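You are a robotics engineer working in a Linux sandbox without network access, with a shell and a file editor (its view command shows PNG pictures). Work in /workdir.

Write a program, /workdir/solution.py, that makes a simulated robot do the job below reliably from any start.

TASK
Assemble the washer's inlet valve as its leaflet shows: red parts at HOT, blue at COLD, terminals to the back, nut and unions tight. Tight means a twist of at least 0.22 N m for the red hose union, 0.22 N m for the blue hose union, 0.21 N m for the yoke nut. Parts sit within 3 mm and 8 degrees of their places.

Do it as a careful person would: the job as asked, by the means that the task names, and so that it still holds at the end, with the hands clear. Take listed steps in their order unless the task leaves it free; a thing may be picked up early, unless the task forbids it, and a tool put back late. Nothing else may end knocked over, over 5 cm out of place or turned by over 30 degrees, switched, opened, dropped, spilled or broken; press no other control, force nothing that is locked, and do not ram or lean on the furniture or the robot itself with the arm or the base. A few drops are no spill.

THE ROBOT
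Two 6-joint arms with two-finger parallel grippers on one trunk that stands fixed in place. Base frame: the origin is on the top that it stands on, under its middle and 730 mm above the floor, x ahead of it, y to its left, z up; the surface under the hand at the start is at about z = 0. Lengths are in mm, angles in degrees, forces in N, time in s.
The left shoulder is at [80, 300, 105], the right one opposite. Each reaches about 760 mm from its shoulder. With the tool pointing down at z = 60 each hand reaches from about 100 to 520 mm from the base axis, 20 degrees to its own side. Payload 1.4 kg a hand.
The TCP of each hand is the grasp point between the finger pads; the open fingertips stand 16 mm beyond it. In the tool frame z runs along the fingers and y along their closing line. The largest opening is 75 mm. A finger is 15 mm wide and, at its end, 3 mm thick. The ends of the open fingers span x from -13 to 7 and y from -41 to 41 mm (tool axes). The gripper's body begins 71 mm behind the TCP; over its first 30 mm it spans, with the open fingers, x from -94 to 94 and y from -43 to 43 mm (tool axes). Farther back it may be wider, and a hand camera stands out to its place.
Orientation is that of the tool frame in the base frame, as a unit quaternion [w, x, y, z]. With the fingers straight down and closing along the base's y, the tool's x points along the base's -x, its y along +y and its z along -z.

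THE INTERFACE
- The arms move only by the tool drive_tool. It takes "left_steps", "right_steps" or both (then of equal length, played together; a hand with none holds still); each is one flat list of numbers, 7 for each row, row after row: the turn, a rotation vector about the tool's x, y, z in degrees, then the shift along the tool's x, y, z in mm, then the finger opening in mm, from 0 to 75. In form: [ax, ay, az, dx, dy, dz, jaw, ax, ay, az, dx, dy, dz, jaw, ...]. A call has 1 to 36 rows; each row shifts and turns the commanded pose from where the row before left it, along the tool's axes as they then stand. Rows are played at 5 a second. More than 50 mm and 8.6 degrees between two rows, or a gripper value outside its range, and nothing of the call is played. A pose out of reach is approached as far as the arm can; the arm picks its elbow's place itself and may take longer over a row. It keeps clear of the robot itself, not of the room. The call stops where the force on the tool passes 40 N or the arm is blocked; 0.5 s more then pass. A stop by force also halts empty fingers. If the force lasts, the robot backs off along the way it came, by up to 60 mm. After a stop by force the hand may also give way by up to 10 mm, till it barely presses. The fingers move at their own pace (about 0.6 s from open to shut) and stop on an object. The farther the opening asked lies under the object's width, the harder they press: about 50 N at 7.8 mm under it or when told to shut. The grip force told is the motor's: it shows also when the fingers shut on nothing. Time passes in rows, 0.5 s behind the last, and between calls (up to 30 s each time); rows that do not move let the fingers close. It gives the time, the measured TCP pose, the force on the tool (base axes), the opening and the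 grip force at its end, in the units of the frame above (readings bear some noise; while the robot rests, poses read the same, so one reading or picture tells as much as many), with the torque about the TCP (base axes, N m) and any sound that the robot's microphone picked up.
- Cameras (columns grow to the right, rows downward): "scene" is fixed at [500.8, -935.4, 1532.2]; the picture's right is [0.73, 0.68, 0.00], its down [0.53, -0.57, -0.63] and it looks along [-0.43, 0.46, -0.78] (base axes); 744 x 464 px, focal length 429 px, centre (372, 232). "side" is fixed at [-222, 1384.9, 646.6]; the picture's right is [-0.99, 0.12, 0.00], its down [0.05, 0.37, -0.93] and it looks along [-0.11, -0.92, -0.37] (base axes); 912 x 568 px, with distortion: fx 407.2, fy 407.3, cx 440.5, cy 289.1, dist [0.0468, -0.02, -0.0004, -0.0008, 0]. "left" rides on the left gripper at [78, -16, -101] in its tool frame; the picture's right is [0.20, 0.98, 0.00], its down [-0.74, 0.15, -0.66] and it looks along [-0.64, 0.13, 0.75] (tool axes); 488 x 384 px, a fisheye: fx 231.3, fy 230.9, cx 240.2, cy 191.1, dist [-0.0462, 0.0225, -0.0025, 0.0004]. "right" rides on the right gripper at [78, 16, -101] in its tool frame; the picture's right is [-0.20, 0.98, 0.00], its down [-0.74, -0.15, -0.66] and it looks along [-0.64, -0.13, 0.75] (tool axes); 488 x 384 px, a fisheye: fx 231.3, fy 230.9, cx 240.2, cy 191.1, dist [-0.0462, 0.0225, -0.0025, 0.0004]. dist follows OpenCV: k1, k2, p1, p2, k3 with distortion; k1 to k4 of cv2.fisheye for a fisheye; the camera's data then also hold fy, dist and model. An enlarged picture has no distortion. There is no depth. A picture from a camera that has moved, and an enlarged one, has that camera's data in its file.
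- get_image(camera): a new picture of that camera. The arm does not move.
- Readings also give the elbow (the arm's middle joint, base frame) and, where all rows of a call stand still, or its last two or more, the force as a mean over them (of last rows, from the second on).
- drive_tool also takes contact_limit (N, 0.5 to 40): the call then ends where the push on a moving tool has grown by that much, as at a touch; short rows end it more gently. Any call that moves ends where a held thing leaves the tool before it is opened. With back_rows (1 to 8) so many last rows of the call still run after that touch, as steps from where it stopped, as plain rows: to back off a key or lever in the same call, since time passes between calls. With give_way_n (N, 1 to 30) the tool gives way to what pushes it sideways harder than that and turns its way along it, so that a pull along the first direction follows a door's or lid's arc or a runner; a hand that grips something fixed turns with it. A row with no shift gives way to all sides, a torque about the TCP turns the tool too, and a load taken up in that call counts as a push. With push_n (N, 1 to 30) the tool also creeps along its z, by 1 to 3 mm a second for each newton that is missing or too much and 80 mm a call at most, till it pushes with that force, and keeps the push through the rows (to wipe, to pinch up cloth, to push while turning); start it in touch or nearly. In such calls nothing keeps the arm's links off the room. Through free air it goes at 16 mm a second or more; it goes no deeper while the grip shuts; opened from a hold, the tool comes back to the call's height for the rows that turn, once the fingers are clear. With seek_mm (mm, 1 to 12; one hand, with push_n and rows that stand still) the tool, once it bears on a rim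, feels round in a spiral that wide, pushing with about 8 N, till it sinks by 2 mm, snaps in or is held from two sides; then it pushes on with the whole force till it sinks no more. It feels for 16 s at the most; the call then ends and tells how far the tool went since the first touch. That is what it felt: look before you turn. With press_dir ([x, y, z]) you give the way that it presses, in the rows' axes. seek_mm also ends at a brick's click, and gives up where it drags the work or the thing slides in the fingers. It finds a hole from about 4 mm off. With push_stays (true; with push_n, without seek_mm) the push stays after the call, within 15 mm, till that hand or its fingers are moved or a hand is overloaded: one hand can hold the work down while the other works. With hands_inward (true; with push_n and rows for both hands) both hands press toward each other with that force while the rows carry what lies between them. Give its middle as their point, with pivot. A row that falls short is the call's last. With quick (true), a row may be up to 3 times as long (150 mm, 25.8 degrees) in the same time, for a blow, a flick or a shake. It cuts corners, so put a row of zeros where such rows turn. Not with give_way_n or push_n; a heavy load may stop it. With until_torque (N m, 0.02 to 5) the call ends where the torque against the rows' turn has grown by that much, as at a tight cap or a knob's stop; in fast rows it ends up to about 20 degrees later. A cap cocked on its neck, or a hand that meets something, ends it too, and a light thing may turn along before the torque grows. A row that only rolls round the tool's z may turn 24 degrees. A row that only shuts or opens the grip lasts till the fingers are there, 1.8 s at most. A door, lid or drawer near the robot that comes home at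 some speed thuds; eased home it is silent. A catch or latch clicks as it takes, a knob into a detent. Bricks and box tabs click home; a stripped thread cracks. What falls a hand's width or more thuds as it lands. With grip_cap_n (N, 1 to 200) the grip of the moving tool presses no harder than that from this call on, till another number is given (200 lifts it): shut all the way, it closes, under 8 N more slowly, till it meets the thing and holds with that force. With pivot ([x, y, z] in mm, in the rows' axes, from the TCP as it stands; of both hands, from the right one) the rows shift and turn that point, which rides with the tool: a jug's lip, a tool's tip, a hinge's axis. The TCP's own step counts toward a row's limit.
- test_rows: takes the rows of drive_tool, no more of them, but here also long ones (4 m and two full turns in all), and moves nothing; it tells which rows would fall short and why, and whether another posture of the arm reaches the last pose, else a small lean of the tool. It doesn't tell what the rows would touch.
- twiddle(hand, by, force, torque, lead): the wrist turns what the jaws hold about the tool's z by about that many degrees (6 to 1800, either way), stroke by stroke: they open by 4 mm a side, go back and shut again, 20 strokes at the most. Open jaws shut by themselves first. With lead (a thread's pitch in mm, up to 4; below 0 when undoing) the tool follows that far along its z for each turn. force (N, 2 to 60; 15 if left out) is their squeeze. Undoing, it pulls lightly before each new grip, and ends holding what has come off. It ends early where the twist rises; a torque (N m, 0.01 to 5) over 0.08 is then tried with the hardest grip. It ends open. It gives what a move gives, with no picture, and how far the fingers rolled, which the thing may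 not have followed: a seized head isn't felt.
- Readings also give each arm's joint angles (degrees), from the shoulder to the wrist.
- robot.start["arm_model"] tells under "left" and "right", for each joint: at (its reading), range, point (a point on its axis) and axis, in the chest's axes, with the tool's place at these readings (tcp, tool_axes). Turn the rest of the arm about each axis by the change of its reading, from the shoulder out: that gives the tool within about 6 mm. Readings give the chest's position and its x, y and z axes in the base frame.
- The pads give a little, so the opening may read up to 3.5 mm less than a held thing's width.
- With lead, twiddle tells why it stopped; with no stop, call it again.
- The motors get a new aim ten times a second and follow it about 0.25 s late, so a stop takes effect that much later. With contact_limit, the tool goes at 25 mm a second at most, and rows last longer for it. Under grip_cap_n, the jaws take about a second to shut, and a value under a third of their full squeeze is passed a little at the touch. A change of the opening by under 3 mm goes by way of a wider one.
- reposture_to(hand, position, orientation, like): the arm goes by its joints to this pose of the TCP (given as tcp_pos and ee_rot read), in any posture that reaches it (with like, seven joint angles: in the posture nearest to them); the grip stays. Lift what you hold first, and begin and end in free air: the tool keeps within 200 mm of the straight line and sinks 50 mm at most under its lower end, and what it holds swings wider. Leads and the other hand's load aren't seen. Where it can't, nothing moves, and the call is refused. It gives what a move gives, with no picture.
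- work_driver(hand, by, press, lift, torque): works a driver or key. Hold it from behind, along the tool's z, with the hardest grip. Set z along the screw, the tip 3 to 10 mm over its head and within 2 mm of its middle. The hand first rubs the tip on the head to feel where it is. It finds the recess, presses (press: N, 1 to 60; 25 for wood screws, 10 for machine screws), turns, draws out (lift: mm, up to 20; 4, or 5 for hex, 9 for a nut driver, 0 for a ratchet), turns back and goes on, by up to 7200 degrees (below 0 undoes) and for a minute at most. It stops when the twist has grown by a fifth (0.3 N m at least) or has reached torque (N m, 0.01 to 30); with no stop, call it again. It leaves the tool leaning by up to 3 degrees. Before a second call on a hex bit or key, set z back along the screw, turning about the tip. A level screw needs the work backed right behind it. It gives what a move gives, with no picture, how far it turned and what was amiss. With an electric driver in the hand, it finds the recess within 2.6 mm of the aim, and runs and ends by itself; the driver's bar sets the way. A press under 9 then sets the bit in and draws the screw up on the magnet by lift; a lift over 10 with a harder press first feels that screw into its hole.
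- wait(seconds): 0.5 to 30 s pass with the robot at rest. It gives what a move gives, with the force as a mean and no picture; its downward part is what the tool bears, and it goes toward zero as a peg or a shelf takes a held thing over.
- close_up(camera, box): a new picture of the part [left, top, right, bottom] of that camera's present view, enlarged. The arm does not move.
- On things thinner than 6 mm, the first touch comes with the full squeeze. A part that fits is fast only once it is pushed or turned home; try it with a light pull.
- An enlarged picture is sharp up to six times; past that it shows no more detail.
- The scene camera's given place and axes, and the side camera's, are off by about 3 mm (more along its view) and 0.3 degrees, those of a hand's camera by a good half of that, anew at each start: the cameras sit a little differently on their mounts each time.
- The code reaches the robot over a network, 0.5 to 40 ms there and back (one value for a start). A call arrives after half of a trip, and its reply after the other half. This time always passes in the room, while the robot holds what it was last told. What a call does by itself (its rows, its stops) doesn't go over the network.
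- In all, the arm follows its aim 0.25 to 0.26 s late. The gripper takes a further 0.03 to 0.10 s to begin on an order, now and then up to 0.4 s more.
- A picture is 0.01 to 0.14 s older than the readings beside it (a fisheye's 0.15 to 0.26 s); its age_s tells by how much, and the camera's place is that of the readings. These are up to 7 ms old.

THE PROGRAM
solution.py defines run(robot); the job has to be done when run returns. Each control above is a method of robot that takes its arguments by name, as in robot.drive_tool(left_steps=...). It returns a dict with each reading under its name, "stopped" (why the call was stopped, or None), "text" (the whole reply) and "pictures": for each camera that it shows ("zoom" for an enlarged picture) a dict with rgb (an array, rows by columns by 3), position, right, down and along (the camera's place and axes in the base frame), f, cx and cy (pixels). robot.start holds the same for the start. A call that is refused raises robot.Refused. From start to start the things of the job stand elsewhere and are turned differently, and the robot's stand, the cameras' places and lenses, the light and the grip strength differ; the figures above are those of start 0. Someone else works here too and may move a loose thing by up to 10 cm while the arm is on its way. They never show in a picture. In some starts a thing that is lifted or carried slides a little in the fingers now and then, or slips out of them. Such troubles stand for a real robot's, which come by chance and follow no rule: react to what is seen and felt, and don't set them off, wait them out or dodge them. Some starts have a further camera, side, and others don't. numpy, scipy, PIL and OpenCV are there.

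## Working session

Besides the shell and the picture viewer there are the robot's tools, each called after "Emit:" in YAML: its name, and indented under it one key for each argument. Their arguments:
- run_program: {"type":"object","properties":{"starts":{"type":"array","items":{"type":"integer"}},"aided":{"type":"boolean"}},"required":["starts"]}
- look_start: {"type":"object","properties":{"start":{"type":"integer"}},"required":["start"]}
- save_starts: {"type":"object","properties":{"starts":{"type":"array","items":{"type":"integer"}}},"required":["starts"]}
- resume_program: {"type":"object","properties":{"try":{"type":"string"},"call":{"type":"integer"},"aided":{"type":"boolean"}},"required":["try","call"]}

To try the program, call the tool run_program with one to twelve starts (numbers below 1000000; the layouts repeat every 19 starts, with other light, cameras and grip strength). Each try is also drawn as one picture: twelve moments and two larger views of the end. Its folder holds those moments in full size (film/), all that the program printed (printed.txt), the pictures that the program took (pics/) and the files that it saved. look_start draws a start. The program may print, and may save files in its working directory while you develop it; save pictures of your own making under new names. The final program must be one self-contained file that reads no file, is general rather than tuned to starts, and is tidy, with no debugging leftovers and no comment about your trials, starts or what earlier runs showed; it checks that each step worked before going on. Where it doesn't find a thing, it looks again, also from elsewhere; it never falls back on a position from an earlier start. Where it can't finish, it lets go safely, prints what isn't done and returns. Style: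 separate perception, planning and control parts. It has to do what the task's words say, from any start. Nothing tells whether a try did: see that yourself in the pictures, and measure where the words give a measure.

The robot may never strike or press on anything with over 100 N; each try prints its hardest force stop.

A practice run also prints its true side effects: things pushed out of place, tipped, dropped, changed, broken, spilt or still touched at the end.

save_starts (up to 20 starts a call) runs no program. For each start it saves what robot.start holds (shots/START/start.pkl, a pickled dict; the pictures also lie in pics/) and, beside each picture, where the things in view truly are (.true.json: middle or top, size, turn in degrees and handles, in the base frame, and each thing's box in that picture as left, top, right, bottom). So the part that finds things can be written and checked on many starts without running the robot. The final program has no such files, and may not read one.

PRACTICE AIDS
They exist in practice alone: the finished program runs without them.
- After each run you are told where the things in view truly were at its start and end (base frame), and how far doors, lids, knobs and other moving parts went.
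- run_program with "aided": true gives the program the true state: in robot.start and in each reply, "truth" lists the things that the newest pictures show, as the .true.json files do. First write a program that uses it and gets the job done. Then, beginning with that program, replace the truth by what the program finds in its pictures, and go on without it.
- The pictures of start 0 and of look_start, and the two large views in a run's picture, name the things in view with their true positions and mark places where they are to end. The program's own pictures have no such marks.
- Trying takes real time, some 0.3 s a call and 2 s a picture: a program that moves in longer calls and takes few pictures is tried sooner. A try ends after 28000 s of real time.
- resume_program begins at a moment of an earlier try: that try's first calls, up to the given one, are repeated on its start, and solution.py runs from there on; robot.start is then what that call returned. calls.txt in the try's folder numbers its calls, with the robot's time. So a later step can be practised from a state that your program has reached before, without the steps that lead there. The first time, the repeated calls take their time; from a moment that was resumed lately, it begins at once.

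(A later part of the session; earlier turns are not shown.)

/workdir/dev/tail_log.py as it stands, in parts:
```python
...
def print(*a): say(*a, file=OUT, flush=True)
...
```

Emit:
run_program:
  starts: [760,761,762,763,765,767,769,771,773,775,776,778]

```text
start 760: the program ran to its end; ended at 1517 s after 1037 calls; force stops 0; side effects: none; picture: runs/052_start760/film.png
truly, at the start (base frame, mm): diaphragm middle [455.0, 284.0, 20.0], turned -36.0 degrees; plunger middle [325.0, 370.0, 26.0], turned 4.0 degrees; plunger guide middle [389.0, 226.0, 35.0], turned 58.0 degrees; red coil middle [423.0, -367.0, 29.0], turned 56.0 degrees; strainer middle [501.0, 231.0, 28.0], turned -145.0 degrees; hose washer middle [289.0, 210.0, 22.0], turned -90.0 degrees; diaphragm middle [204.0, -210.0, 14.0], turned 95.0 degrees; plunger middle [219.0, -300.0, 26.0], turned -147.0 degrees; plunger guide middle [503.0, -315.0, 35.0], turned -152.0 degrees; blue coil middle [401.0, 397.0, 29.0], turned 174.0 degrees; strainer middle [300.0, -319.0, 28.0], turned -165.0 degrees; hose washer middle [289.0, -170.0, 22.0], turned -90.0 degrees; coil yoke middle [279.0, 95.0, 22.0], turned -90.0 degrees; red hose union middle [409.0, -291.0, 35.0], turned -130.0 degrees; blue hose union middle [195.0, 231.0, 28.0], turned 125.0 degrees; yoke nut middle [275.0, -17.0, 21.0], turned -105.0 degrees
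truly, at the end (base frame, mm): diaphragm middle [451.0, 59.0, 48.0], turned -54.0 degrees; plunger middle [451.0, 59.0, 62.0], turned -30.0 degrees; plunger guide middle [451.0, 60.0, 71.0], turned 64.0 degrees; red coil middle [459.0, 60.0, 69.0], turned -92.0 degrees; strainer middle [391.0, 65.0, 64.0], turned -161.0 degrees; hose washer middle [391.0, 65.0, 72.0], turned -121.0 degrees; diaphragm middle [450.0, -21.0, 48.0], turned 17.0 degrees; plunger middle [450.0, -21.0, 62.0], turned -92.0 degrees; plunger guide middle [450.0, -21.0, 71.0], turned -120.0 degrees; blue coil middle [458.0, -20.0, 69.0], turned -89.0 degrees; strainer middle [390.0, -24.0, 64.0], turned -87.0 degrees; hose washer middle [390.0, -25.0, 72.0], turned -75.0 degrees; coil yoke middle [450.0, 19.0, 88.0], turned -92.0 degrees; red hose union middle [391.0, 65.0, 82.0], turned 12.0 degrees; blue hose union middle [390.0, -25.0, 82.0], turned 54.0 degrees; yoke nut middle [451.0, 20.0, 99.0], turned -146.0 degrees
The valve is assembled.

start 761: the program ran to its end; ended at 1424 s after 949 calls; force stops 0; side effects: none; picture: runs/052_start761/film.png
truly, at the start (base frame, mm): diaphragm middle [287.0, 49.0, 20.0], turned -128.0 degrees; plunger middle [293.0, 351.0, 26.0], turned -92.0 degrees; plunger guide middle [536.0, 514.0, 35.0], turned -179.0 degrees; red coil middle [566.0, -268.0, 23.0], turned 170.0 degrees; strainer middle [450.0, 397.0, 28.0], turned -19.0 degrees; hose washer middle [289.0, 310.0, 22.0], turned -90.0 degrees; diaphragm middle [465.0, -274.0, 20.0], turned -36.0 degrees; plunger guide middle [328.0, -236.0, 35.0], turned 107.0 degrees; blue coil middle [359.0, 333.0, 29.0], turned -117.0 degrees; strainer middle [204.0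, -113.0, 16.0], turned -177.0 degrees; hose washer middle [289.0, -70.0, 22.0], turned -90.0 degrees; coil yoke middle [279.0, 195.0, 22.0], turned -90.0 degrees; red hose union middle [389.0, -214.0, 35.0], turned 124.0 degrees; blue hose union middle [312.0, 432.0, 35.0], turned -26.0 degrees; yoke nut middle [215.0, 38.0, 21.0], turned -76.0 degrees; valve body middle [422.0, 120.0, 60.0], turned -90.0 degrees
truly, at the end (base frame, mm): diaphragm middle [450.0, 160.0, 48.0], turned 111.0 degrees; plunger middle [450.0, 159.0, 62.0], turned -122.0 degrees; plunger guide middle [451.0, 159.0, 71.0], turned 148.0 degrees; red coil middle [459.0, 159.0, 69.0], turned -91.0 degrees; strainer middle [389.0, 166.0, 64.0], turned -60.0 degrees; hose washer middle [390.0, 165.0, 72.0], turned -143.0 degrees; diaphragm middle [449.0, 80.0, 48.0], turned 9.0 degrees; plunger guide middle [449.0, 80.0, 71.0], turned 168.0 degrees; blue coil middle [457.0, 80.0, 69.0], turned -91.0 degrees; strainer middle [388.0, 76.0, 64.0], turned -135.0 degrees; hose washer middle [388.0, 75.0, 72.0], turned -34.0 degrees; coil yoke middle [449.0, 120.0, 88.0], turned 89.0 degrees; red hose union middle [389.0, 165.0, 82.0], turned -134.0 degrees; blue hose union middle [389.0, 75.0, 82.0], turned -33.0 degrees; yoke nut middle [449.0, 120.0, 99.0], turned -113.0 degrees; dryer ball middle [282.0, -511.0, 26.0], turned -176.0 degrees
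coil at HOT: it slipped out of the fingers
yoke: it slipped out of the fingers
yoke nut: it is not where it was
The valve is assembled.

start 762: the program ran to its end; ended at 1404 s after 938 calls; force stops 0; side effects: none; picture: runs/052_start762/film.png
truly, at the start (base frame, mm): diaphragm middle [501.0, 227.0, 20.0], turned -56.0 degrees; plunger middle [441.0, 174.0, 26.0], turned 0.0 degrees; plunger guide middle [222.0, 223.0, 35.0], turned -136.0 degrees; red coil middle [185.0, 11.0, 17.0], turned -123.0 degrees; strainer middle [250.0, 349.0, 28.0], turned -170.0 degrees; hose washer middle [289.0, 210.0, 22.0], turned -90.0 degrees; diaphragm middle [377.0, -372.0, 20.0], turned -69.0 degrees; plunger middle [519.0, -195.0, 26.0], turned 110.0 degrees; plunger guide middle [294.0, -359.0, 35.0], turned -114.0 degrees; blue coil middle [469.0, 357.0, 29.0], turned -80.0 degrees; strainer middle [271.0, -122.0, 28.0], turned -62.0 degrees; hose washer middle [289.0, -170.0, 22.0], turned -90.0 degrees; coil yoke middle [279.0, 95.0, 22.0], turned -90.0 degrees; red hose union middle [235.0, -236.0, 35.0], turned -109.0 degrees; blue hose union middle [311.0, 264.0, 35.0], turned 127.0 degrees; yoke nut middle [204.0, -130.0, 13.0], turned 58.0 degrees
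truly, at the end (base frame, mm): diaphragm middle [451.0, 58.0, 48.0], turned 142.0 degrees; plunger middle [451.0, 59.0, 62.0], turned 3.0 degrees; plunger guide middle [452.0, 58.0, 71.0], turned 180.0 degrees; red coil middle [460.0, 58.0, 69.0], turned -91.0 degrees; strainer middle [391.0, 64.0, 64.0], turned 116.0 degrees; hose washer middle [391.0, 64.0, 72.0], turned -83.0 degrees; diaphragm middle [451.0, -22.0, 48.0], turned 2.0 degrees; plunger middle [451.0, -22.0, 62.0], turned 106.0 degrees; plunger guide middle [451.0, -21.0, 71.0], turned -113.0 degrees; blue coil middle [459.0, -22.0, 69.0], turned -90.0 degrees; strainer middle [390.0, -26.0, 64.0], turned -60.0 degrees; coil yoke middle [451.0, 18.0, 88.0], turned -91.0 degrees; red hose union middle [391.0, 64.0, 82.0], turned -34.0 degrees; blue hose union middle [390.0, -26.0, 82.0], turned 107.0 degrees; yoke nut middle [450.0, 19.0, 99.0], turned 113.0 degrees; dryer ball middle [282.0, -611.0, 26.0], turned -176.0 degrees
The valve is assembled.

start 763: the program ran to its end; ended at 1580 s after 998 calls; force stops 0; side effects: none; picture: runs/052_start763/film.png
truly, at the start (base frame, mm): diaphragm middle [520.0, 190.0, 20.0], turned -179.0 degrees; plunger middle [333.0, 254.0, 26.0], turned -38.0 degrees; plunger guide middle [175.0, 30.0, 13.0], turned -116.0 degrees; red coil middle [348.0, -261.0, 29.0], turned -90.0 degrees; strainer middle [497.0, 270.0, 28.0], turned 7.0 degrees; hose washer middle [289.0, 110.0, 22.0], turned -90.0 degrees; diaphragm middle [479.0, -476.0, 20.0], turned -22.0 degrees; plunger middle [399.0, -427.0, 26.0], turned 53.0 degrees; plunger guide middle [566.0, -380.0, 23.0], turned -11.0 degrees; blue coil middle [188.0,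 213.0, 22.0], turned -157.0 degrees; strainer middle [292.0, -390.0, 28.0], turned -73.0 degrees; hose washer middle [289.0, -270.0, 22.0], turned -90.0 degrees; coil yoke middle [279.0, -5.0, 22.0], turned -90.0 degrees; red hose union middle [263.0, -447.0, 35.0], turned 141.0 degrees; blue hose union middle [195.0, 126.0, 28.0], turned 56.0 degrees; yoke nut middle [239.0, -137.0, 21.0], turned 177.0 degrees
truly, at the end (base frame, mm): diaphragm middle [450.0, -39.0, 48.0], turned 118.0 degrees; plunger middle [450.0, -40.0, 62.0], turned -86.0 degrees; plunger guide middle [451.0, -39.0, 71.0], turned 118.0 degrees; red coil middle [459.0, -40.0, 69.0], turned -94.0 degrees; strainer middle [391.0, -34.0, 64.0], turned -42.0 degrees; hose washer middle [390.0, -34.0, 72.0], turned -105.0 degrees; diaphragm middle [449.0, -120.0, 48.0], turned 32.0 degrees; plunger middle [450.0, -120.0, 62.0], turned 82.0 degrees; plunger guide middle [450.0, -120.0, 71.0], turned 15.0 degrees; blue coil middle [457.0, -120.0, 69.0], turned -91.0 degrees; strainer middle [390.0, -124.0, 64.0], turned -12.0 degrees; hose washer middle [390.0, -125.0, 72.0], turned -111.0 degrees; coil yoke middle [451.0, -79.0, 88.0], turned -91.0 degrees; red hose union middle [390.0, -34.0, 82.0], turned -31.0 degrees; blue hose union middle [390.0, -124.0, 82.0], turned -10.0 degrees; yoke nut middle [450.0, -80.0, 99.0], turned 51.0 degrees
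plunger guide at HOT: the grip failed
plunger guide at HOT: the grip failed
coil at COLD: it slipped out of the fingers
The valve is assembled.

start 765: the program ran to its end; ended at 1345 s after 874 calls; force stops 0; side effects: none; picture: runs/052_start765/film.png
truly, at the start (base frame, mm): diaphragm middle [172.0, 203.0, 20.0], turned 45.0 degrees; plunger middle [312.0, 455.0, 26.0], turned 177.0 degrees; plunger guide middle [295.0, 287.0, 35.0], turned -127.0 degrees; red coil middle [521.0, -253.0, 17.0], turned 119.0 degrees; strainer middle [481.0, 439.0, 28.0], turned -52.0 degrees; hose washer middle [239.0, 260.0, 22.0], turned -90.0 degrees; diaphragm middle [141.0, -66.0, 8.0], turned -53.0 degrees; plunger middle [409.0, -207.0, 26.0], turned -38.0 degrees; plunger guide middle [396.0, -265.0, 35.0], turned -112.0 degrees; blue coil middle [262.0, 408.0, 29.0], turned -84.0 degrees; strainer middle [173.0, 100.0, 28.0], turned -62.0 degrees; hose washer middle [239.0, -120.0, 22.0], turned -90.0 degrees; coil yoke middle [229.0, 145.0, 22.0], turned -90.0 degrees; red hose union middle [192.0, -209.0, 35.0], turned -175.0 degrees; blue hose union middle [341.0, 395.0, 35.0], turned -61.0 degrees; yoke nut middle [244.0, 30.0, 21.0], turned -151.0 degrees
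truly, at the end (base frame, mm): diaphragm middle [401.0, 109.0, 48.0], turned 118.0 degrees; plunger middle [400.0, 109.0, 62.0], turned 144.0 degrees; plunger guide middle [402.0, 109.0, 71.0], turned -171.0 degrees; red coil middle [410.0, 109.0, 69.0], turned -92.0 degrees; strainer middle [340.0, 115.0, 64.0], turned -98.0 degrees; hose washer middle [340.0, 114.0, 72.0], turned -149.0 degrees; diaphragm middle [400.0, 30.0, 48.0], turned -37.0 degrees; plunger guide middle [400.0, 30.0, 71.0], turned -48.0 degrees; blue coil middle [408.0, 30.0, 69.0], turned -92.0 degrees; strainer middle [340.0, 25.0, 64.0], turned -45.0 degrees; hose washer middle [340.0, 24.0, 72.0], turned -49.0 degrees; coil yoke middle [401.0, 70.0, 88.0], turned -92.0 degrees; red hose union middle [340.0, 115.0, 82.0], turned -95.0 degrees; blue hose union middle [340.0, 25.0, 82.0], turned -103.0 degrees; yoke nut middle [400.0, 69.0, 99.0], turned -176.0 degrees; dryer ball middle [232.0, -561.0, 26.0], turned -176.0 degrees
The valve is assembled.

start 767: the program ran to its end; ended at 1436 s after 936 calls; force stops 0; side effects: none; picture: runs/052_start767/film.png
truly, at the start (base frame, mm): diaphragm middle [492.0, 388.0, 20.0], turned 32.0 degrees; plunger middle [335.0, 374.0, 26.0], turned 54.0 degrees; plunger guide middle [169.0, 201.0, 13.0], turned -103.0 degrees; red coil middle [511.0, -341.0, 29.0], turned -62.0 degrees; strainer middle [561.0, 256.0, 16.0], turned 17.0 degrees; hose washer middle [289.0, 210.0, 22.0], turned -90.0 degrees; diaphragm middle [386.0, -134.0, 20.0], turned 7.0 degrees; plunger middle [257.0, -195.0, 26.0], turned -179.0 degrees; plunger guide middle [435.0, -370.0, 35.0], turned 57.0 degrees; blue coil middle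 [297.0, -62.0, 29.0], turned -9.0 degrees; strainer middle [241.0, -129.0, 28.0], turned -145.0 degrees; hose washer middle [289.0, -170.0, 22.0], turned -90.0 degrees; coil yoke middle [279.0, 95.0, 22.0], turned -90.0 degrees; red hose union middle [339.0, -273.0, 35.0], turned -12.0 degrees; blue hose union middle [134.0, 347.0, 15.0], turned -48.0 degrees; yoke nut middle [193.0, -73.0, 9.0], turned -111.0 degrees
truly, at the end (base frame, mm): diaphragm middle [450.0, 59.0, 48.0], turned -20.0 degrees; plunger middle [450.0, 59.0, 62.0], turned 6.0 degrees; plunger guide middle [450.0, 59.0, 71.0], turned 156.0 degrees; red coil middle [458.0, 58.0, 69.0], turned -92.0 degrees; strainer middle [389.0, 65.0, 64.0], turned -6.0 degrees; hose washer middle [389.0, 65.0, 72.0], turned -137.0 degrees; diaphragm middle [450.0, -20.0, 48.0], turned 5.0 degrees; plunger middle [450.0, -20.0, 62.0], turned 122.0 degrees; plunger guide middle [450.0, -20.0, 71.0], turned 132.0 degrees; blue coil middle [458.0, -21.0, 69.0], turned -92.0 degrees; strainer middle [390.0, -25.0, 64.0], turned -176.0 degrees; hose washer middle [389.0, -25.0, 72.0], turned -45.0 degrees; coil yoke middle [450.0, 19.0, 88.0], turned -90.0 degrees; red hose union middle [390.0, 65.0, 82.0], turned 23.0 degrees; blue hose union middle [390.0, -25.0, 82.0], turned -180.0 degrees; yoke nut middle [450.0, 20.0, 99.0], turned -57.0 degrees
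The valve is assembled.

start 769: the program ran to its end; ended at 1692 s after 1128 calls; force stops 0; side effects: none; picture: runs/052_start769/film.png
truly, at the start (base frame, mm): diaphragm middle [438.0, 274.0, 20.0], turned 12.0 degrees; plunger middle [428.0, 183.0, 26.0], turned -5.0 degrees; plunger guide middle [595.0, 300.0, 13.0], turned 113.0 degrees; red coil middle [191.0, 44.0, 23.0], turned 127.0 degrees; strainer middle [400.0, 164.0, 28.0], turned -169.0 degrees; hose washer middle [289.0, 210.0, 22.0], turned -90.0 degrees; diaphragm middle [335.0, -205.0, 20.0], turned -84.0 degrees; plunger middle [249.0, -300.0, 26.0], turned -118.0 degrees; plunger guide middle [572.0, -228.0, 23.0], turned 137.0 degrees; blue coil middle [253.0, 366.0, 29.0], turned -91.0 degrees; strainer middle [428.0, -306.0, 28.0], turned 144.0 degrees; hose washer middle [289.0, -170.0, 22.0], turned -90.0 degrees; coil yoke middle [279.0, 95.0, 22.0], turned -90.0 degrees; red hose union middle [355.0, -338.0, 35.0], turned 10.0 degrees; blue hose union middle [194.0, 233.0, 28.0], turned -42.0 degrees; yoke nut middle [198.0, -106.0, 9.0], turned 121.0 degrees
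truly, at the end (base frame, mm): diaphragm middle [451.0, 61.0, 48.0], turned -16.0 degrees; plunger middle [451.0, 61.0, 62.0], turned -57.0 degrees; plunger guide middle [451.0, 61.0, 71.0], turned 177.0 degrees; red coil middle [459.0, 60.0, 69.0], turned -93.0 degrees; strainer middle [391.0, 66.0, 64.0], turned -174.0 degrees; hose washer middle [390.0, 67.0, 72.0], turned -29.0 degrees; diaphragm middle [451.0, -19.0, 48.0], turned 99.0 degrees; plunger middle [451.0, -19.0, 62.0], turned -26.0 degrees; plunger guide middle [451.0, -19.0, 71.0], turned 115.0 degrees; blue coil middle [459.0, -19.0, 69.0], turned -91.0 degrees; strainer middle [390.0, -23.0, 64.0], turned -172.0 degrees; coil yoke middle [451.0, 21.0, 88.0], turned -90.0 degrees; red hose union middle [391.0, 66.0, 82.0], turned 130.0 degrees; blue hose union middle [391.0, -24.0, 82.0], turned -102.0 degrees; yoke nut middle [451.0, 21.0, 99.0], turned 28.0 degrees; dryer ball middle [282.0, -611.0, 26.0], turned -176.0 degrees
diaphragm at HOT: the grip failed
The valve is assembled.

start 771: the program ran to its end; ended at 1519 s after 990 calls; force stops 0; side effects: none; picture: runs/052_start771/film.png
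truly, at the start (base frame, mm): diaphragm middle [566.0, 356.0, 11.0], turned 37.0 degrees; plunger middle [239.0, 364.0, 26.0], turned 73.0 degrees; plunger guide middle [344.0, 293.0, 35.0], turned -94.0 degrees; red coil middle [341.0, -330.0, 29.0], turned 46.0 degrees; strainer middle [506.0, 191.0, 28.0], turned -23.0 degrees; hose washer middle [289.0, 210.0, 22.0], turned -90.0 degrees; diaphragm middle [232.0, -331.0, 20.0], turned 23.0 degrees; plunger guide middle [528.0, -231.0, 35.0], turned 144.0 degrees; blue coil middle [415.0, 197.0, 29.0], turned -95.0 degrees; strainer middle [396.0, -157.0, 28.0], turned 73.0 degrees; hose washer middle [289.0, -170.0, 22.0], turned -90.0 degrees; coil yoke middle [279.0, 95.0, 22.0], turned -90.0 degrees; red hose union middle [441.0, -260.0, 35.0], turned -111.0 degrees; blue hose union middle [365.0, 384.0, 35.0], turned -150.0 degrees; yoke nut middle [287.0, -4.0, 21.0], turned -78.0 degrees; valve body middle [422.0, 20.0, 60.0], turned -90.0 degrees
truly, at the end (base frame, mm): diaphragm middle [451.0, 59.0, 48.0], turned -2.0 degrees; plunger middle [451.0, 59.0, 62.0], turned -5.0 degrees; plunger guide middle [451.0, 59.0, 71.0], turned -112.0 degrees; red coil middle [459.0, 59.0, 69.0], turned -91.0 degrees; strainer middle [391.0, 64.0, 64.0], turned -39.0 degrees; hose washer middle [390.0, 65.0, 72.0], turned -119.0 degrees; diaphragm middle [450.0, -21.0, 48.0], turned 53.0 degrees; plunger guide middle [450.0, -21.0, 71.0], turned 145.0 degrees; blue coil middle [458.0, -21.0, 69.0], turned -91.0 degrees; strainer middle [390.0, -25.0, 64.0], turned 90.0 degrees; coil yoke middle [451.0, 20.0, 88.0], turned -91.0 degrees; red hose union middle [390.0, 65.0, 82.0], turned -19.0 degrees; blue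 hose union middle [390.0, -25.0, 82.0], turned -149.0 degrees; yoke nut middle [450.0, 19.0, 99.0], turned -132.0 degrees; dryer ball middle [282.0, -611.0, 26.0], turned -176.0 degrees; dryer ball middle [360.0, -652.0, 26.0], turned -35.0 degrees
The valve is assembled.

start 773: the program ran to its end; ended at 1464 s after 1010 calls; force stops 0; side effects: none; picture: runs/052_start773/film.png
truly, at the start (base frame, mm): diaphragm middle [506.0, 321.0, 20.0], turned 96.0 degrees; plunger middle [245.0, -50.0, 26.0], turned 96.0 degrees; plunger guide middle [246.0, 267.0, 35.0], turned -129.0 degrees; red coil middle [568.0, -382.0, 23.0], turned 31.0 degrees; strainer middle [501.0, 220.0, 28.0], turned 111.0 degrees; hose washer middle [289.0, 110.0, 22.0], turned -90.0 degrees; diaphragm middle [387.0, -248.0, 20.0], turned 165.0 degrees; plunger middle [356.0, -339.0, 26.0], turned -52.0 degrees; plunger guide middle [300.0, -223.0, 35.0], turned 175.0 degrees; blue coil middle [390.0, 299.0, 29.0], turned -52.0 degrees; strainer middle [459.0, -438.0, 28.0], turned 124.0 degrees; hose washer middle [289.0, -270.0, 22.0], turned -90.0 degrees; coil yoke middle [279.0, -5.0, 22.0], turned -90.0 degrees; red hose union middle [363.0, -443.0, 35.0], turned -112.0 degrees; blue hose union middle [220.0, 176.0, 35.0], turned -18.0 degrees; yoke nut middle [204.0, -234.0, 13.0], turned -91.0 degrees
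truly, at the end (base frame, mm): diaphragm middle [451.0, -40.0, 48.0], turned 19.0 degrees; plunger middle [450.0, -40.0, 62.0], turned 84.0 degrees; plunger guide middle [451.0, -40.0, 71.0], turned 137.0 degrees; red coil middle [459.0, -41.0, 69.0], turned -92.0 degrees; strainer middle [390.0, -35.0, 64.0], turned 86.0 degrees; hose washer middle [390.0, -35.0, 72.0], turned -98.0 degrees; diaphragm middle [450.0, -120.0, 48.0], turned 171.0 degrees; plunger guide middle [450.0, -120.0, 71.0], turned 178.0 degrees; blue coil middle [458.0, -121.0, 69.0], turned -92.0 degrees; strainer middle [390.0, -125.0, 64.0], turned 161.0 degrees; coil yoke middle [451.0, -80.0, 88.0], turned -91.0 degrees; red hose union middle [390.0, -35.0, 82.0], turned -36.0 degrees; blue hose union middle [390.0, -125.0, 82.0], turned -17.0 degrees; yoke nut middle [450.0, -80.0, 99.0], turned -52.0 degrees; dryer ball middle [282.0, -711.0, 26.0], turned -176.0 degrees; inlet valve board middle [380.0, -80.0, 12.0], turned -90.0 degrees
The valve is assembled.

start 775: the program ran to its end; ended at 1873 s after 1250 calls; force stops 0; side effects: none; picture: runs/052_start775/film.png
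truly, at the start (base frame, mm): diaphragm middle [204.0, 126.0, 14.0], turned -97.0 degrees; plunger middle [460.0, 434.0, 26.0], turned 77.0 degrees; plunger guide middle [591.0, 304.0, 13.0], turned -81.0 degrees; red coil middle [406.0, -179.0, 29.0], turned 161.0 degrees; strainer middle [176.0, 324.0, 8.0], turned -90.0 degrees; hose washer middle [289.0, 210.0, 22.0], turned -90.0 degrees; diaphragm middle [352.0, -265.0, 20.0], turned -79.0 degrees; plunger middle [349.0, -162.0, 26.0], turned -98.0 degrees; plunger guide middle [241.0, -110.0, 35.0], turned -25.0 degrees; blue coil middle [480.0, 181.0, 29.0], turned 17.0 degrees; strainer middle [306.0, -205.0, 28.0], turned 101.0 degrees; hose washer middle [289.0, -170.0, 22.0], turned -90.0 degrees; coil yoke middle [279.0, 95.0, 22.0], turned -90.0 degrees; red hose union middle [225.0, -253.0, 35.0], turned 45.0 degrees; blue hose union middle [195.0, 262.0, 28.0], turned -163.0 degrees; yoke nut middle [300.0, -17.0, 21.0], turned -81.0 degrees
truly, at the end (base frame, mm): diaphragm middle [451.0, 60.0, 48.0], turned -23.0 degrees; plunger middle [451.0, 59.0, 62.0], turned 38.0 degrees; plunger guide middle [451.0, 59.0, 71.0], turned -60.0 degrees; red coil middle [459.0, 58.0, 69.0], turned -91.0 degrees; strainer middle [390.0, 66.0, 64.0], turned 71.0 degrees; hose washer middle [390.0, 65.0, 72.0], turned -123.0 degrees; diaphragm middle [450.0, -20.0, 48.0], turned -65.0 degrees; plunger guide middle [449.0, -20.0, 71.0], turned -97.0 degrees; blue coil middle [457.0, -20.0, 69.0], turned -90.0 degrees; strainer middle [390.0, -24.0, 64.0], turned 131.0 degrees; coil yoke middle [450.0, 19.0, 88.0], turned -92.0 degrees; red hose union middle [391.0, 65.0, 82.0], turned -170.0 degrees;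 blue hose union middle [390.0, -25.0, 82.0], turned 43.0 degrees; yoke nut middle [450.0, 20.0, 99.0], turned -23.0 degrees; dryer ball middle [282.0, -611.0, 26.0], turned -176.0 degrees; dryer ball middle [360.0, -652.0, 26.0], turned -35.0 degrees
diaphragm at COLD: the grip failed
diaphragm at COLD: it is not where it was
yoke nut: a move is out of reach
The valve is assembled.

start 776: the program ran to its end; ended at 1313 s after 890 calls; force stops 0; side effects: none; picture: runs/052_start776/film.png
truly, at the start (base frame, mm): diaphragm middle [541.0, 274.0, 20.0], turned -13.0 degrees; plunger middle [247.0, 79.0, 26.0], turned -11.0 degrees; plunger guide middle [355.0, 234.0, 35.0], turned -105.0 degrees; red coil middle [323.0, -331.0, 29.0], turned -102.0 degrees; strainer middle [364.0, 380.0, 28.0], turned -74.0 degrees; hose washer middle [289.0, 210.0, 22.0], turned -90.0 degrees; diaphragm middle [578.0, -312.0, 8.0], turned 34.0 degrees; plunger guide middle [497.0, -182.0, 35.0], turned -92.0 degrees; blue coil middle [184.0, 152.0, 17.0], turned 169.0 degrees; strainer middle [332.0, -216.0, 28.0], turned 112.0 degrees; hose washer middle [289.0, -170.0, 22.0], turned -90.0 degrees; coil yoke middle [279.0, 95.0, 22.0], turned -90.0 degrees; red hose union middle [272.0, -220.0, 35.0], turned -168.0 degrees; blue hose union middle [248.0, 364.0, 35.0], turned 126.0 degrees; yoke nut middle [307.0, -60.0, 21.0], turned -54.0 degrees; valve body middle [422.0, 20.0, 60.0], turned -90.0 degrees
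truly, at the end (base frame, mm): diaphragm middle [451.0, 59.0, 48.0], turned -73.0 degrees; plunger middle [451.0, 59.0, 62.0], turned 20.0 degrees; plunger guide middle [451.0, 59.0, 71.0], turned -100.0 degrees; red coil middle [459.0, 58.0, 69.0], turned -93.0 degrees; strainer middle [390.0, 64.0, 64.0], turned -119.0 degrees; hose washer middle [391.0, 64.0, 72.0], turned -105.0 degrees; diaphragm middle [450.0, -21.0, 48.0], turned 108.0 degrees; plunger guide middle [450.0, -21.0, 71.0], turned -92.0 degrees; blue coil middle [458.0, -22.0, 69.0], turned -90.0 degrees; strainer middle [390.0, -25.0, 64.0], turned 129.0 degrees; coil yoke middle [451.0, 19.0, 88.0], turned -91.0 degrees; red hose union middle [390.0, 64.0, 82.0], turned -88.0 degrees; blue hose union middle [390.0, -26.0, 82.0], turned 42.0 degrees; yoke nut middle [450.0, 19.0, 99.0], turned -81.0 degrees; dryer ball middle [282.0, -611.0, 26.0], turned -176.0 degrees; dryer ball middle [360.0, -652.0, 26.0], turned -35.0 degrees
coil at HOT: it does not sit in its place
The valve is assembled.

start 778: the program ran to its end; ended at 1548 s after 1030 calls; force stops 0; side effects: none; picture: runs/052_start778/film.png
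truly, at the start (base frame, mm): diaphragm middle [235.0, 75.0, 20.0], turned 153.0 degrees; plunger middle [432.0, 262.0, 26.0], turned -62.0 degrees; plunger guide middle [406.0, 326.0, 35.0], turned -60.0 degrees; red coil middle [495.0, -400.0, 29.0], turned -72.0 degrees; strainer middle [519.0, 112.0, 28.0], turned -102.0 degrees; hose washer middle [289.0, 110.0, 22.0], turned -90.0 degrees; diaphragm middle [202.0, -357.0, 14.0], turned 78.0 degrees; plunger middle [490.0, -247.0, 26.0], turned 126.0 degrees; plunger guide middle [422.0, -363.0, 35.0], turned 105.0 degrees; blue coil middle [327.0, 299.0, 29.0], turned 175.0 degrees; strainer middle [312.0, -465.0, 28.0], turned -178.0 degrees; hose washer middle [289.0, -270.0, 22.0], turned -90.0 degrees; coil yoke middle [279.0, -5.0, 22.0], turned -90.0 degrees; red hose union middle [392.0, -435.0, 35.0], turned 80.0 degrees; blue hose union middle [335.0, 177.0, 35.0], turned 59.0 degrees; yoke nut middle [285.0, -181.0, 21.0], turned 93.0 degrees
truly, at the end (base frame, mm): diaphragm middle [450.0, -40.0, 48.0], turned 171.0 degrees; plunger middle [450.0, -40.0, 62.0], turned -88.0 degrees; plunger guide middle [451.0, -40.0, 71.0], turned -94.0 degrees; red coil middle [459.0, -41.0, 69.0], turned -91.0 degrees; strainer middle [390.0, -36.0, 64.0], turned -125.0 degrees; hose washer middle [390.0, -35.0, 72.0], turned -124.0 degrees; diaphragm middle [449.0, -120.0, 48.0], turned 66.0 degrees; plunger guide middle [450.0, -120.0, 71.0], turned 141.0 degrees; blue coil middle [458.0, -120.0, 69.0], turned -91.0 degrees; strainer middle [389.0, -124.0, 64.0], turned -118.0 degrees; hose washer middle [389.0, -124.0, 72.0], turned -75.0 degrees; coil yoke middle [450.0, -81.0, 88.0], turned -91.0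 degrees; red hose union middle [389.0, -35.0, 82.0], turned -144.0 degrees; blue hose union middle [389.0, -125.0, 82.0], turned 55.0 degrees; yoke nut middle [449.0, -80.0, 99.0], turned -3.0 degrees; dryer ball middle [282.0, -711.0, 26.0], turned -176.0 degrees
washer at COLD: it does not go in
The valve is assembled.
```

```bash
cd /workdir; md5sum solution.py; ls runs/052_start778; ls runs/052_start778/film | head -20; for s in 760 761 762 763 765 767 769 771 773 775 776 778; do echo "== $s"; cat runs/052_start$s/printed.txt; done
```

```text
d1fd01ed93706a1dff8ef68a6aaf58e5  solution.py
calls.txt
film
film.png
pics
printed.txt
solution.py
00_0s.png
01_49s.png
02_87s.png
03_157s.png
04_258s.png
05_362s.png
06_558s.png
07_724s.png
08_893s.png
09_1105s.png
10_1295s.png
11_1548s.png
== 760
The valve is assembled.
== 761
coil at HOT: it slipped out of the fingers
yoke: it slipped out of the fingers
yoke nut: it is not where it was
The valve is assembled.
== 762
The valve is assembled.
== 763
plunger guide at HOT: the grip failed
plunger guide at HOT: the grip failed
coil at COLD: it slipped out of the fingers
The valve is assembled.
== 765
The valve is assembled.
== 767
The valve is assembled.
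== 769
diaphragm at HOT: the grip failed
The valve is assembled.
== 771
The valve is assembled.
== 773
The valve is assembled.
== 775
diaphragm at COLD: the grip failed
diaphragm at COLD: it is not where it was
yoke nut: a move is out of reach
The valve is assembled.
== 776
coil at HOT: it does not sit in its place
The valve is assembled.
== 778
washer at COLD: it does not go in
The valve is assembled.
```

View /workdir/runs/052_start778/film.png

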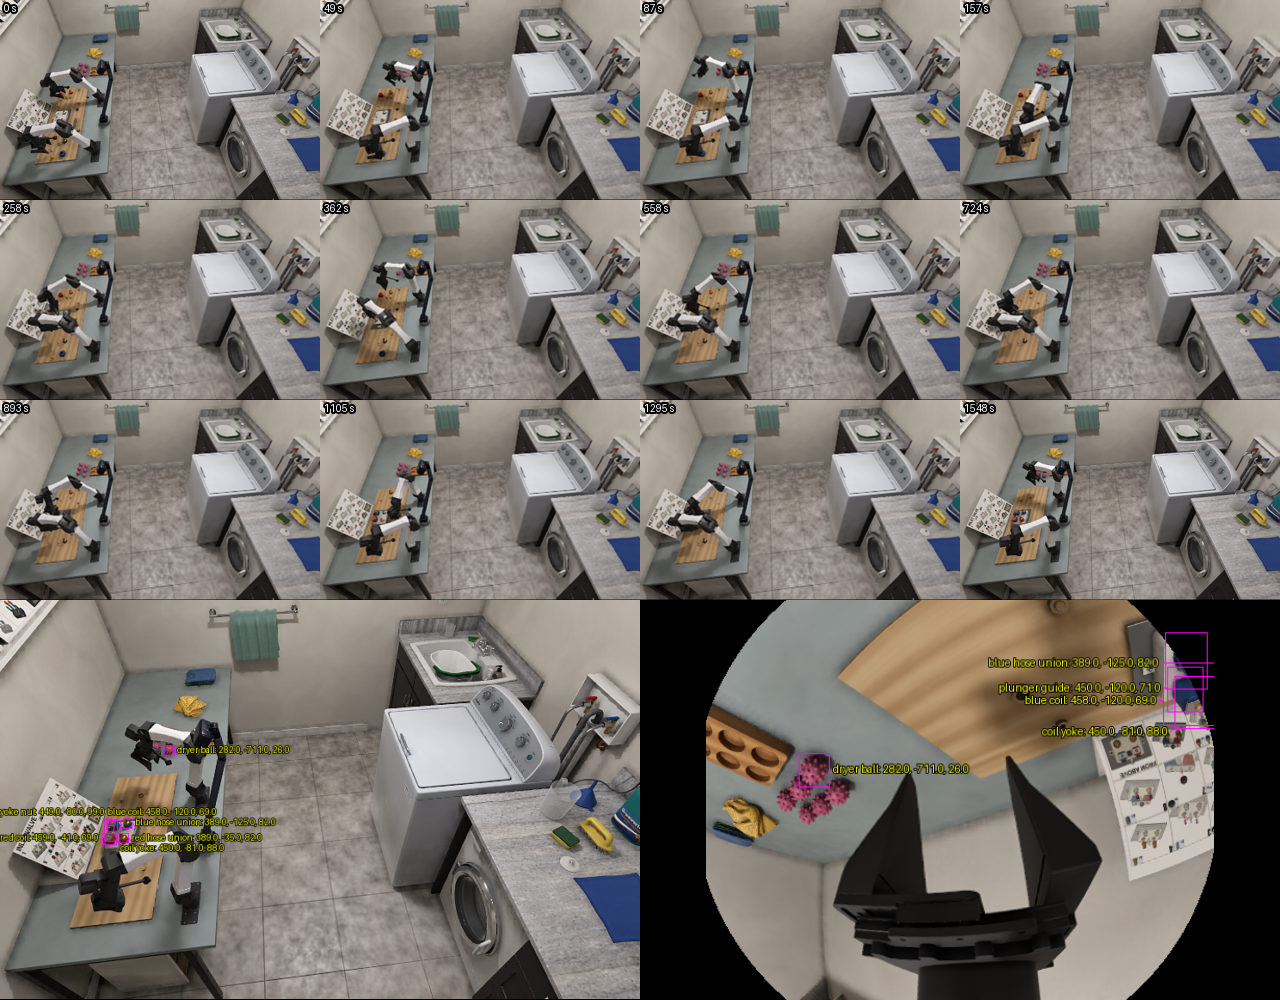

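```bash
cd /workdir; cat dev/pics.py; ls runs/052_start776/pics | wc -l; ls runs/052_start776/pics | tail -20; head -c 1500 runs/052_start776/calls.txt; echo; tail -n 40 runs/052_start776/calls.txt | cut -c1-220
```

```text
# pics.py run a:b[:step] [-c cols] [-s size]: the program's own pictures, with call number and time
import sys,cv2,numpy as np,os
A=sys.argv[1:];opt=lambda f,d:int(A[A.index(f)+1]) if f in A else d
run='/workdir/runs/'+A[0];calls=[l.split() for l in open(run+'/calls.txt')];z=[c for c in calls if c[3]=='close_up']
names=sorted([f for f in os.listdir(run+'/pics') if f.endswith('zoom.png')],key=lambda f:int(f.split('_')[0]))
if len(A)==1: print(len(z),len(names),names[:3],z[-1]);sys.exit()
ids=[i for a in A[1].split(',') for i in (range(*map(int,a.split(':'))) if ':' in a else [int(a)])];s=opt('-s',200);c=opt('-c',8);ims=[]
for i in ids:
    im=cv2.resize(cv2.imread(run+'/pics/'+names[i]),(s,s),interpolation=cv2.INTER_AREA);cv2.putText(im,f'{i} c{z[i][0]} {z[i][1]}',(2,12),0,0.42,(0,255,255),1);ims.append(im)
ims+=[0*ims[0]]*(-len(ims)%c)
if os.path.exists('/tmp/m.png'): os.remove('/tmp/m.png')
cv2.imwrite('/tmp/m.png',np.vstack([np.hstack(ims[i:i+c]) for i in range(0,len(ims),c)]))
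580
869_zoom.json
869_zoom.png
870_zoom.json
870_zoom.png
875_zoom.json
875_zoom.png
876_zoom.json
876_zoom.png
900_zoom.json
900_zoom.png
901_zoom.json
901_zoom.png
918_zoom.json
918_zoom.png
919_zoom.json
919_zoom.png
945_zoom.json
945_zoom.png
946_zoom.json
946_zoom.png
1 3.0 s drive_tool
2 3.0 s close_up
3 4.7 s drive_tool
4 4.7 s close_up
5 6.9 s drive_tool
6 6.9 s close_up
7 9.1 s drive_tool
8 9.1 s close_up
9 10.9 s drive_tool
10 11.0 s close_up
11 13.8 s drive_tool
12 13.9 s close_up
13 16.8 s drive_tool
14 16.9 s close_up
15 18.7 s drive_tool
16 18.7 s close_up
17 22.9 s drive_tool
18 25.9 s drive_tool
19 25.9 s close_up
20 27.6 s drive_tool
21 27.7 s close_up
22 29.7 s drive_tool
23 29.7 s close_up
24 31.9 s drive_tool
25 31.9 s close_up
26 33.7 s drive_tool
27 33.8 s close_up
28 37.4 s drive_tool
29 37.4 s close_up
30 39.7 s drive_tool
31 39.7 s close_up
32 41.6 s drive_tool
33 41.6 s close_up
34 46.5 s drive_tool
35 47.3 s drive_tool
36 49.9 s drive_tool
37 49.9 s close_up
38 52.5 s drive_tool
39 53.3 s drive_tool
40 56.1 s drive_tool
41 56.1 s close_up
42 58.9 s drive_tool
43 62.6 s drive_tool
44 62.6 s close_up
45 62.9 s close_up
46 64.5 s close_up
47 66.1 s close_up
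48 67.5 s close_up
49 68.5 s close_up
50 70.1 s close_up
51 70.4 s close_up
52 70.7 s close_up
53 71.1 s close_up
54 72.4 s close_up
55 72.7 s close_up
56 75.8 s drive_tool
57 75.8 s close_up
58 76.1 s close_up
59 76.5 s close_up
60 76.8 s close_up
61 78.9 s close_up
62 80.9 s close_up
63 83.2 s drive_tool
64 83.2 s close_up
65 83.5 s close_up
66 85.6 s close_up
67 87.7 s close_up
68 90.7 s close_up
69 91.0 s close_up
70 94.6 s drive_tool
71 94.6 s close_up
72 94.9 s close_up
73 95.3 s close_up
74 99.9 s close_up
75 102.8 s close_up
76 102.8 s close_up
77 103.1 s clos
851 1239.0 s drive_tool
852 1243.0 s drive_tool
853 1243.9 s drive_tool
854 1245.7 s drive_tool
855 1250.2 s drive_tool
856 1251.2 s drive_tool
857 1255.2 s drive_tool
858 1255.2 s close_up
859 1255.4 s close_up
860 1258.1 s drive_tool
861 1259.1 s drive_tool
862 1260.0 s drive_tool
863 1261.0 s drive_tool
864 1262.9 s drive_tool
865 1267.9 s drive_tool
866 1268.8 s drive_tool
867 1272.8 s drive_tool
868 1273.7 s drive_tool
869 1274.7 s drive_tool
870 1275.6 s drive_tool
871 1276.5 s drive_tool
872 1278.3 s drive_tool
873 1285.4 s drive_tool
874 1286.4 s drive_tool
875 1290.3 s drive_tool
876 1291.3 s drive_tool
877 1293.0 s drive_tool
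878 1294.8 s drive_tool
879 1296.0 s drive_tool
880 1297.1 s drive_tool
881 1298.3 s drive_tool
882 1299.5 s drive_tool
883 1300.4 s drive_tool
884 1302.1 s drive_tool
885 1302.2 s close_up
886 1302.4 s close_up
887 1303.7 s drive_tool
888 1305.8 s drive_tool
889 1310.8 s drive_tool
890 1313.2 s drive_tool
```

```bash
cd /workdir; grep -n "def tighten" -A75 solution.py | head -170; grep -n "^STEPS" -B25 -A25 solution.py | head -90
```

```text
566-        self.name, self.kind, self.seat, self.entry, self.onto = name, kind, pose(seat), entry, onto
567-        self.drop, self.thread, self.pitch, self.twist, self.clamps = drop, thread, pitch, twist, clamps
568-        self.home = (entry + drop) / 2 if drop else thread + 1.5
569-
570-
571-def leaflet_steps():
572-    sockets, inlets = [], []
573-    for side, label in ((HOT, 'HOT'), (COLD, 'COLD')):
574-        x, y = SOCKET_X, side * SOCKET_Y
575-        diaphragm = Step(f'diaphragm at {label}', DIAPHRAGM, (x, y, -7.5), 7.5)
576-        plunger = Step(f'plunger at {label}', PLUNGER, (x, y, 0.4), 7.6, diaphragm)
577-        guide = Step(f'plunger guide at {label}', GUIDE, (x, y, 0), 28.4, plunger)
578-        sockets.append([diaphragm, plunger, guide, Step(f'coil at {label}', COILS[side], (x, y, 4), 41.8, guide)])
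579-        x, y = INLET_X, side * INLET_Y
580-        strainer = Step(f'strainer at {label}', STRAINER, (x, y, 0.5), 22.2, drop=4)
581-        washer = Step(f'washer at {label}', WASHER, (x, y, INLET_TOP), 9, strainer, drop=2)
582-        union = Step(f'hose union at {label}', UNIONS[side], (x, y, 12.7), 18.8, washer, thread=6.5, pitch=2.2, twist=0.22)
583-        inlets.append([strainer, washer, union])
584-    return [*(step for pair in zip(*sockets) for step in pair),
585-            Step('yoke', YOKE, (SOCKET_X, 0, 38.3), STUD_TOP - 38.3),
586-            Step('yoke nut', NUT, (SOCKET_X, 0, 42.5), STUD_TOP - 42.5, thread=7, pitch=1.0, twist=0.21,
587-                 clamps=[stack[-1] for stack in sockets]),
588-            *(step for pair in zip(*inlets) for step in pair)]
589-
590-
591:STEPS = leaflet_steps()
592-
593-
594-class Thing:
595-    """A part that has been found. trust: how well its picture fitted; step: the one it was fitted in, if any."""
596-
597-    def __init__(self, kind, T, trust):
598-        self.kind, self.pose, self.trust, self.step = kind, T, trust, None
599-
600-    @property
601-    def middle(self):
602-        return apply(self.pose, self.kind.shape.middle)
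603-
604-    def overlaps(self, other):
605-        points = apply(inverse(self.pose) @ other.pose, other.kind.cloud)
606-        return norm(self.middle - other.middle) < 13 or self.kind.shape.contains(points).sum() > 3
607-
608-
609-class Bench:
610-    """What is known to stand on the table. The board's frame is the valve's as it was first found."""
611-
612-    def __init__(self, valve):
613-        self.valve, self.board, self.things = valve, valve, []
614-        self.place_leaflet(valve @ BEHIND_BOARD, margin=55)
615-
616-    def place_leaflet(self, seen, margin):
```

```bash
cd /workdir; cat dev/aimed.py; cat runs/052_start776/pics/869_zoom.json; grep -n "twist" solution.py
```

```text
# aimed.py run x y z [maxwidth]: indices of the program's pictures that are aimed at a point
import sys,json,os,numpy as np
from PIL import Image
run='/workdir/runs/'+sys.argv[1];p=np.array(list(map(float,sys.argv[2:5])));mw=float(sys.argv[5]) if len(sys.argv)>5 else 200
names=sorted([f for f in os.listdir(run+'/pics') if f.endswith('zoom.png')],key=lambda f:int(f.split('_')[0]))
out=[]
for i,n in enumerate(names):
    j=json.load(open(run+'/pics/'+n[:-4]+'.json'));w,h=Image.open(run+'/pics/'+n).size
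    d=p-j['position'];c=np.array([d@j['right'],d@j['down'],d@j['along']])
    if c[2]<=0: continue
    u=np.array([j['cx'],j['cy']])+j['f']*c[:2]/c[2];width=w/j['f']*c[2]
    if np.abs(u/[w,h]-0.5).max()*width<float(os.environ.get("R",50)) and width<mw: out.append(i)
print(','.join(map(str,out)))
{"position": [252.1, -264.3, 238.6], "right": [-0.1384, 0.903, 0.4068], "down": [0.4355, -0.3134, 0.8438], "along": [0.8895, 0.2939, -0.3498], "f": 511.8, "cx": -120.1, "cy": 620.3, "age_s": 0.196}560:    drop: how far over its seat the fingers have to let go; thread, pitch and twist: of its thread, if any;
565:    def __init__(self, name, kind, seat, entry, onto=None, drop=0.0, thread=0.0, pitch=0.0, twist=0.0, clamps=()):
567:        self.drop, self.thread, self.pitch, self.twist, self.clamps = drop, thread, pitch, twist, clamps
582:        union = Step(f'hose union at {label}', UNIONS[side], (x, y, 12.7), 18.8, washer, thread=6.5, pitch=2.2, twist=0.22)
586:            Step('yoke nut', NUT, (SOCKET_X, 0, 42.5), STUD_TOP - 42.5, thread=7, pitch=1.0, twist=0.21,
1367:    spins = SPINS if step.twist else SPINS[SPINS % kind.period == 0]
1369:    costs = efforts(arm, kind.holds, tools, relief, lift, STROKE_PLAY if step.twist else JAW_PLAY)
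1370:    if not step.twist:
1556:    def twist_about(self, axis):
1666:    def wriggle(self, step, twist, force):
1667:        """Makes a small step for nudged() while pressing down, and twists the load to and fro so that it slides."""
1669:        twists = axis @ spin(twist * sin(720 * shares)) @ inverse(axis)
1670:        path = self.readings_for(twists @ nudged(self.tool, np.outer(np.minimum(1.3 * shares, 1), step)))
2097:        twist = min(9, 250 / step.kind.shape.radius)
2102:            arm.wriggle(difference(target, arm.tool) * [1, 1, 0, 1, 1, 1], twist, 2)
2170:                if arm.twist_about(seat) > step.twist * TIGHTNESS:
2172:                if arm.twist_about(seat) < 0.13 or left() < 4:
```

```bash
cd /workdir; sed -n 2140,2195p solution.py; grep -n "^TIGHTNESS\|TIGHTNESS =" solution.py; sed -n 1554,1562p solution.py
cat > dev/hid.py <<'E'
# hid.py run x y z: last close pictures aimed at a seat, with times
import sys,json,os,numpy as np,cv2
def aimed(run,p,R=14,mw=130):
    run='/workdir/runs/'+run;calls=[l.split() for l in open(run+'/calls.txt')];z=[c for c in calls if c[3]=='close_up']
    names=sorted([f for f in os.listdir(run+'/pics') if f.endswith('zoom.png')],key=lambda f:int(f.split('_')[0]))
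    out=[]
    for i,n in enumerate(names):
        j=json.load(open(run+'/pics/'+n[:-4]+'.json'));im=None
        d=np.array(p,float)-j['position'];c=np.array([d@j['right'],d@j['down'],d@j['along']])
        if c[2]<=0: continue
        from PIL import Image
        w,h=Image.open(run+'/pics/'+n).size
        u=np.array([j['cx'],j['cy']])+j['f']*c[:2]/c[2];width=w/j['f']*c[2]
        if np.abs(u/[w,h]-0.5).max()*width<R and width<mw: out.append((i,float(z[i][1]),run+'/pics/'+n))
    return out
if __name__=='__main__':
    for a in aimed(sys.argv[1],list(map(float,sys.argv[2:5]))): print(a[:2],end=' ')
    print()
E
python3 dev/hid.py 052_start776 450 -21 60; python3 dev/hid.py 052_start776 390 -25 72
```

```text
        start = spin(heading((inverse(bench.seat(step)) @ transfer.goal)[:3, 0]))
        height = bench.height_over_seat(part, step)
        for number in range(int((step.thread + 5) / step.pitch * 360 / stroke)):
            if arm.load is None:
                part.pose = raised(bench.seat(step) @ start, height)
                if number % 3 == 1 and self.scout.measure_at_valve(arm, part, doubt((0.5, 0.5, 1.5), (1, 1, 6))):
                    height = bench.height_over_seat(part, step)
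                arm.settle(raised(bench.seat(step) @ start, height) @ transfer.grip, 1.0, contact_limit=12)
                arm.squeeze(transfer.hold.squeeze)
                arm.take(part, inverse(transfer.grip))
            if self.turn_down(arm, step, stroke, height < 1 + step.pitch * stroke / 360):
                return
            height -= step.pitch * stroke / 360
            arm.let_go(transfer.hold.width + STROKE_PLAY)
            back = difference(bench.seat(step) @ start @ transfer.grip, arm.tool)[5] % 360
            arm.swivel(bench.seat(step), back if back < 270 else back - 360, lift=6, until_torque=0.3)
        raise Trouble('it does not get tight')

    def turn_down(self, arm, step, stroke, gently):
        """One clockwise stroke. Tells whether it made the part tight."""
        seat, start = self.bench.seat(step), arm.tool

        def left():
            return stroke - (20 - difference(arm.tool, start)[5]) % 360 + 20

        for _ in range(8):
            if left() > 4:
                arm.swivel(seat, -left(), sweep=4 if gently else 8, rest=0, until_torque=0.2, **arm.pushing(4))
            for _ in range(12 if left() > 4 else 0):
                arm.swivel(seat, -2.5, rest=2, **arm.pushing(8))
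                if arm.twist_about(seat) > step.twist * TIGHTNESS:
                    return True
                if arm.twist_about(seat) < 0.13 or left() < 4:
                    break
        return False
# =============================================================================
# The job
# =============================================================================

class Job:
    """Works through the leaflet's steps in their order, and gets over mishaps."""

    MOST_MISHAPS = 7

    def __init__(self, robot):
        self.station = Station(robot)
        self.scout = Scout(self.station)
        self.hands = Hands(self.station, self.scout)
        self.part, self.mishaps = None, Counter()

    @property
    def bench(self):
        return self.station.bench

    def do(self):
        self.scout.get_bearings()
1994:TIGHTNESS = 2.0
        return float(self.read('gripper_width'))

    def twist_about(self, axis):
        """The torque on the tool about an upright axis, in N m."""
        lever = (self.tool - axis)[:3, 3] / 1000
        return (self.read('ft_torque') + np.cross(lever, self.read('contact_force')))[2]

    def tool_at(self, q):
        return self.correction @ self.calibration.tool(self.side, q)
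(93, 203.3) (117, 272.6) (140, 348.7) (165, 436.2) (167, 440.5) (180, 476.7) 
(221, 858.5) (243, 926.8) (247, 933.8) (249, 937.7) 
```

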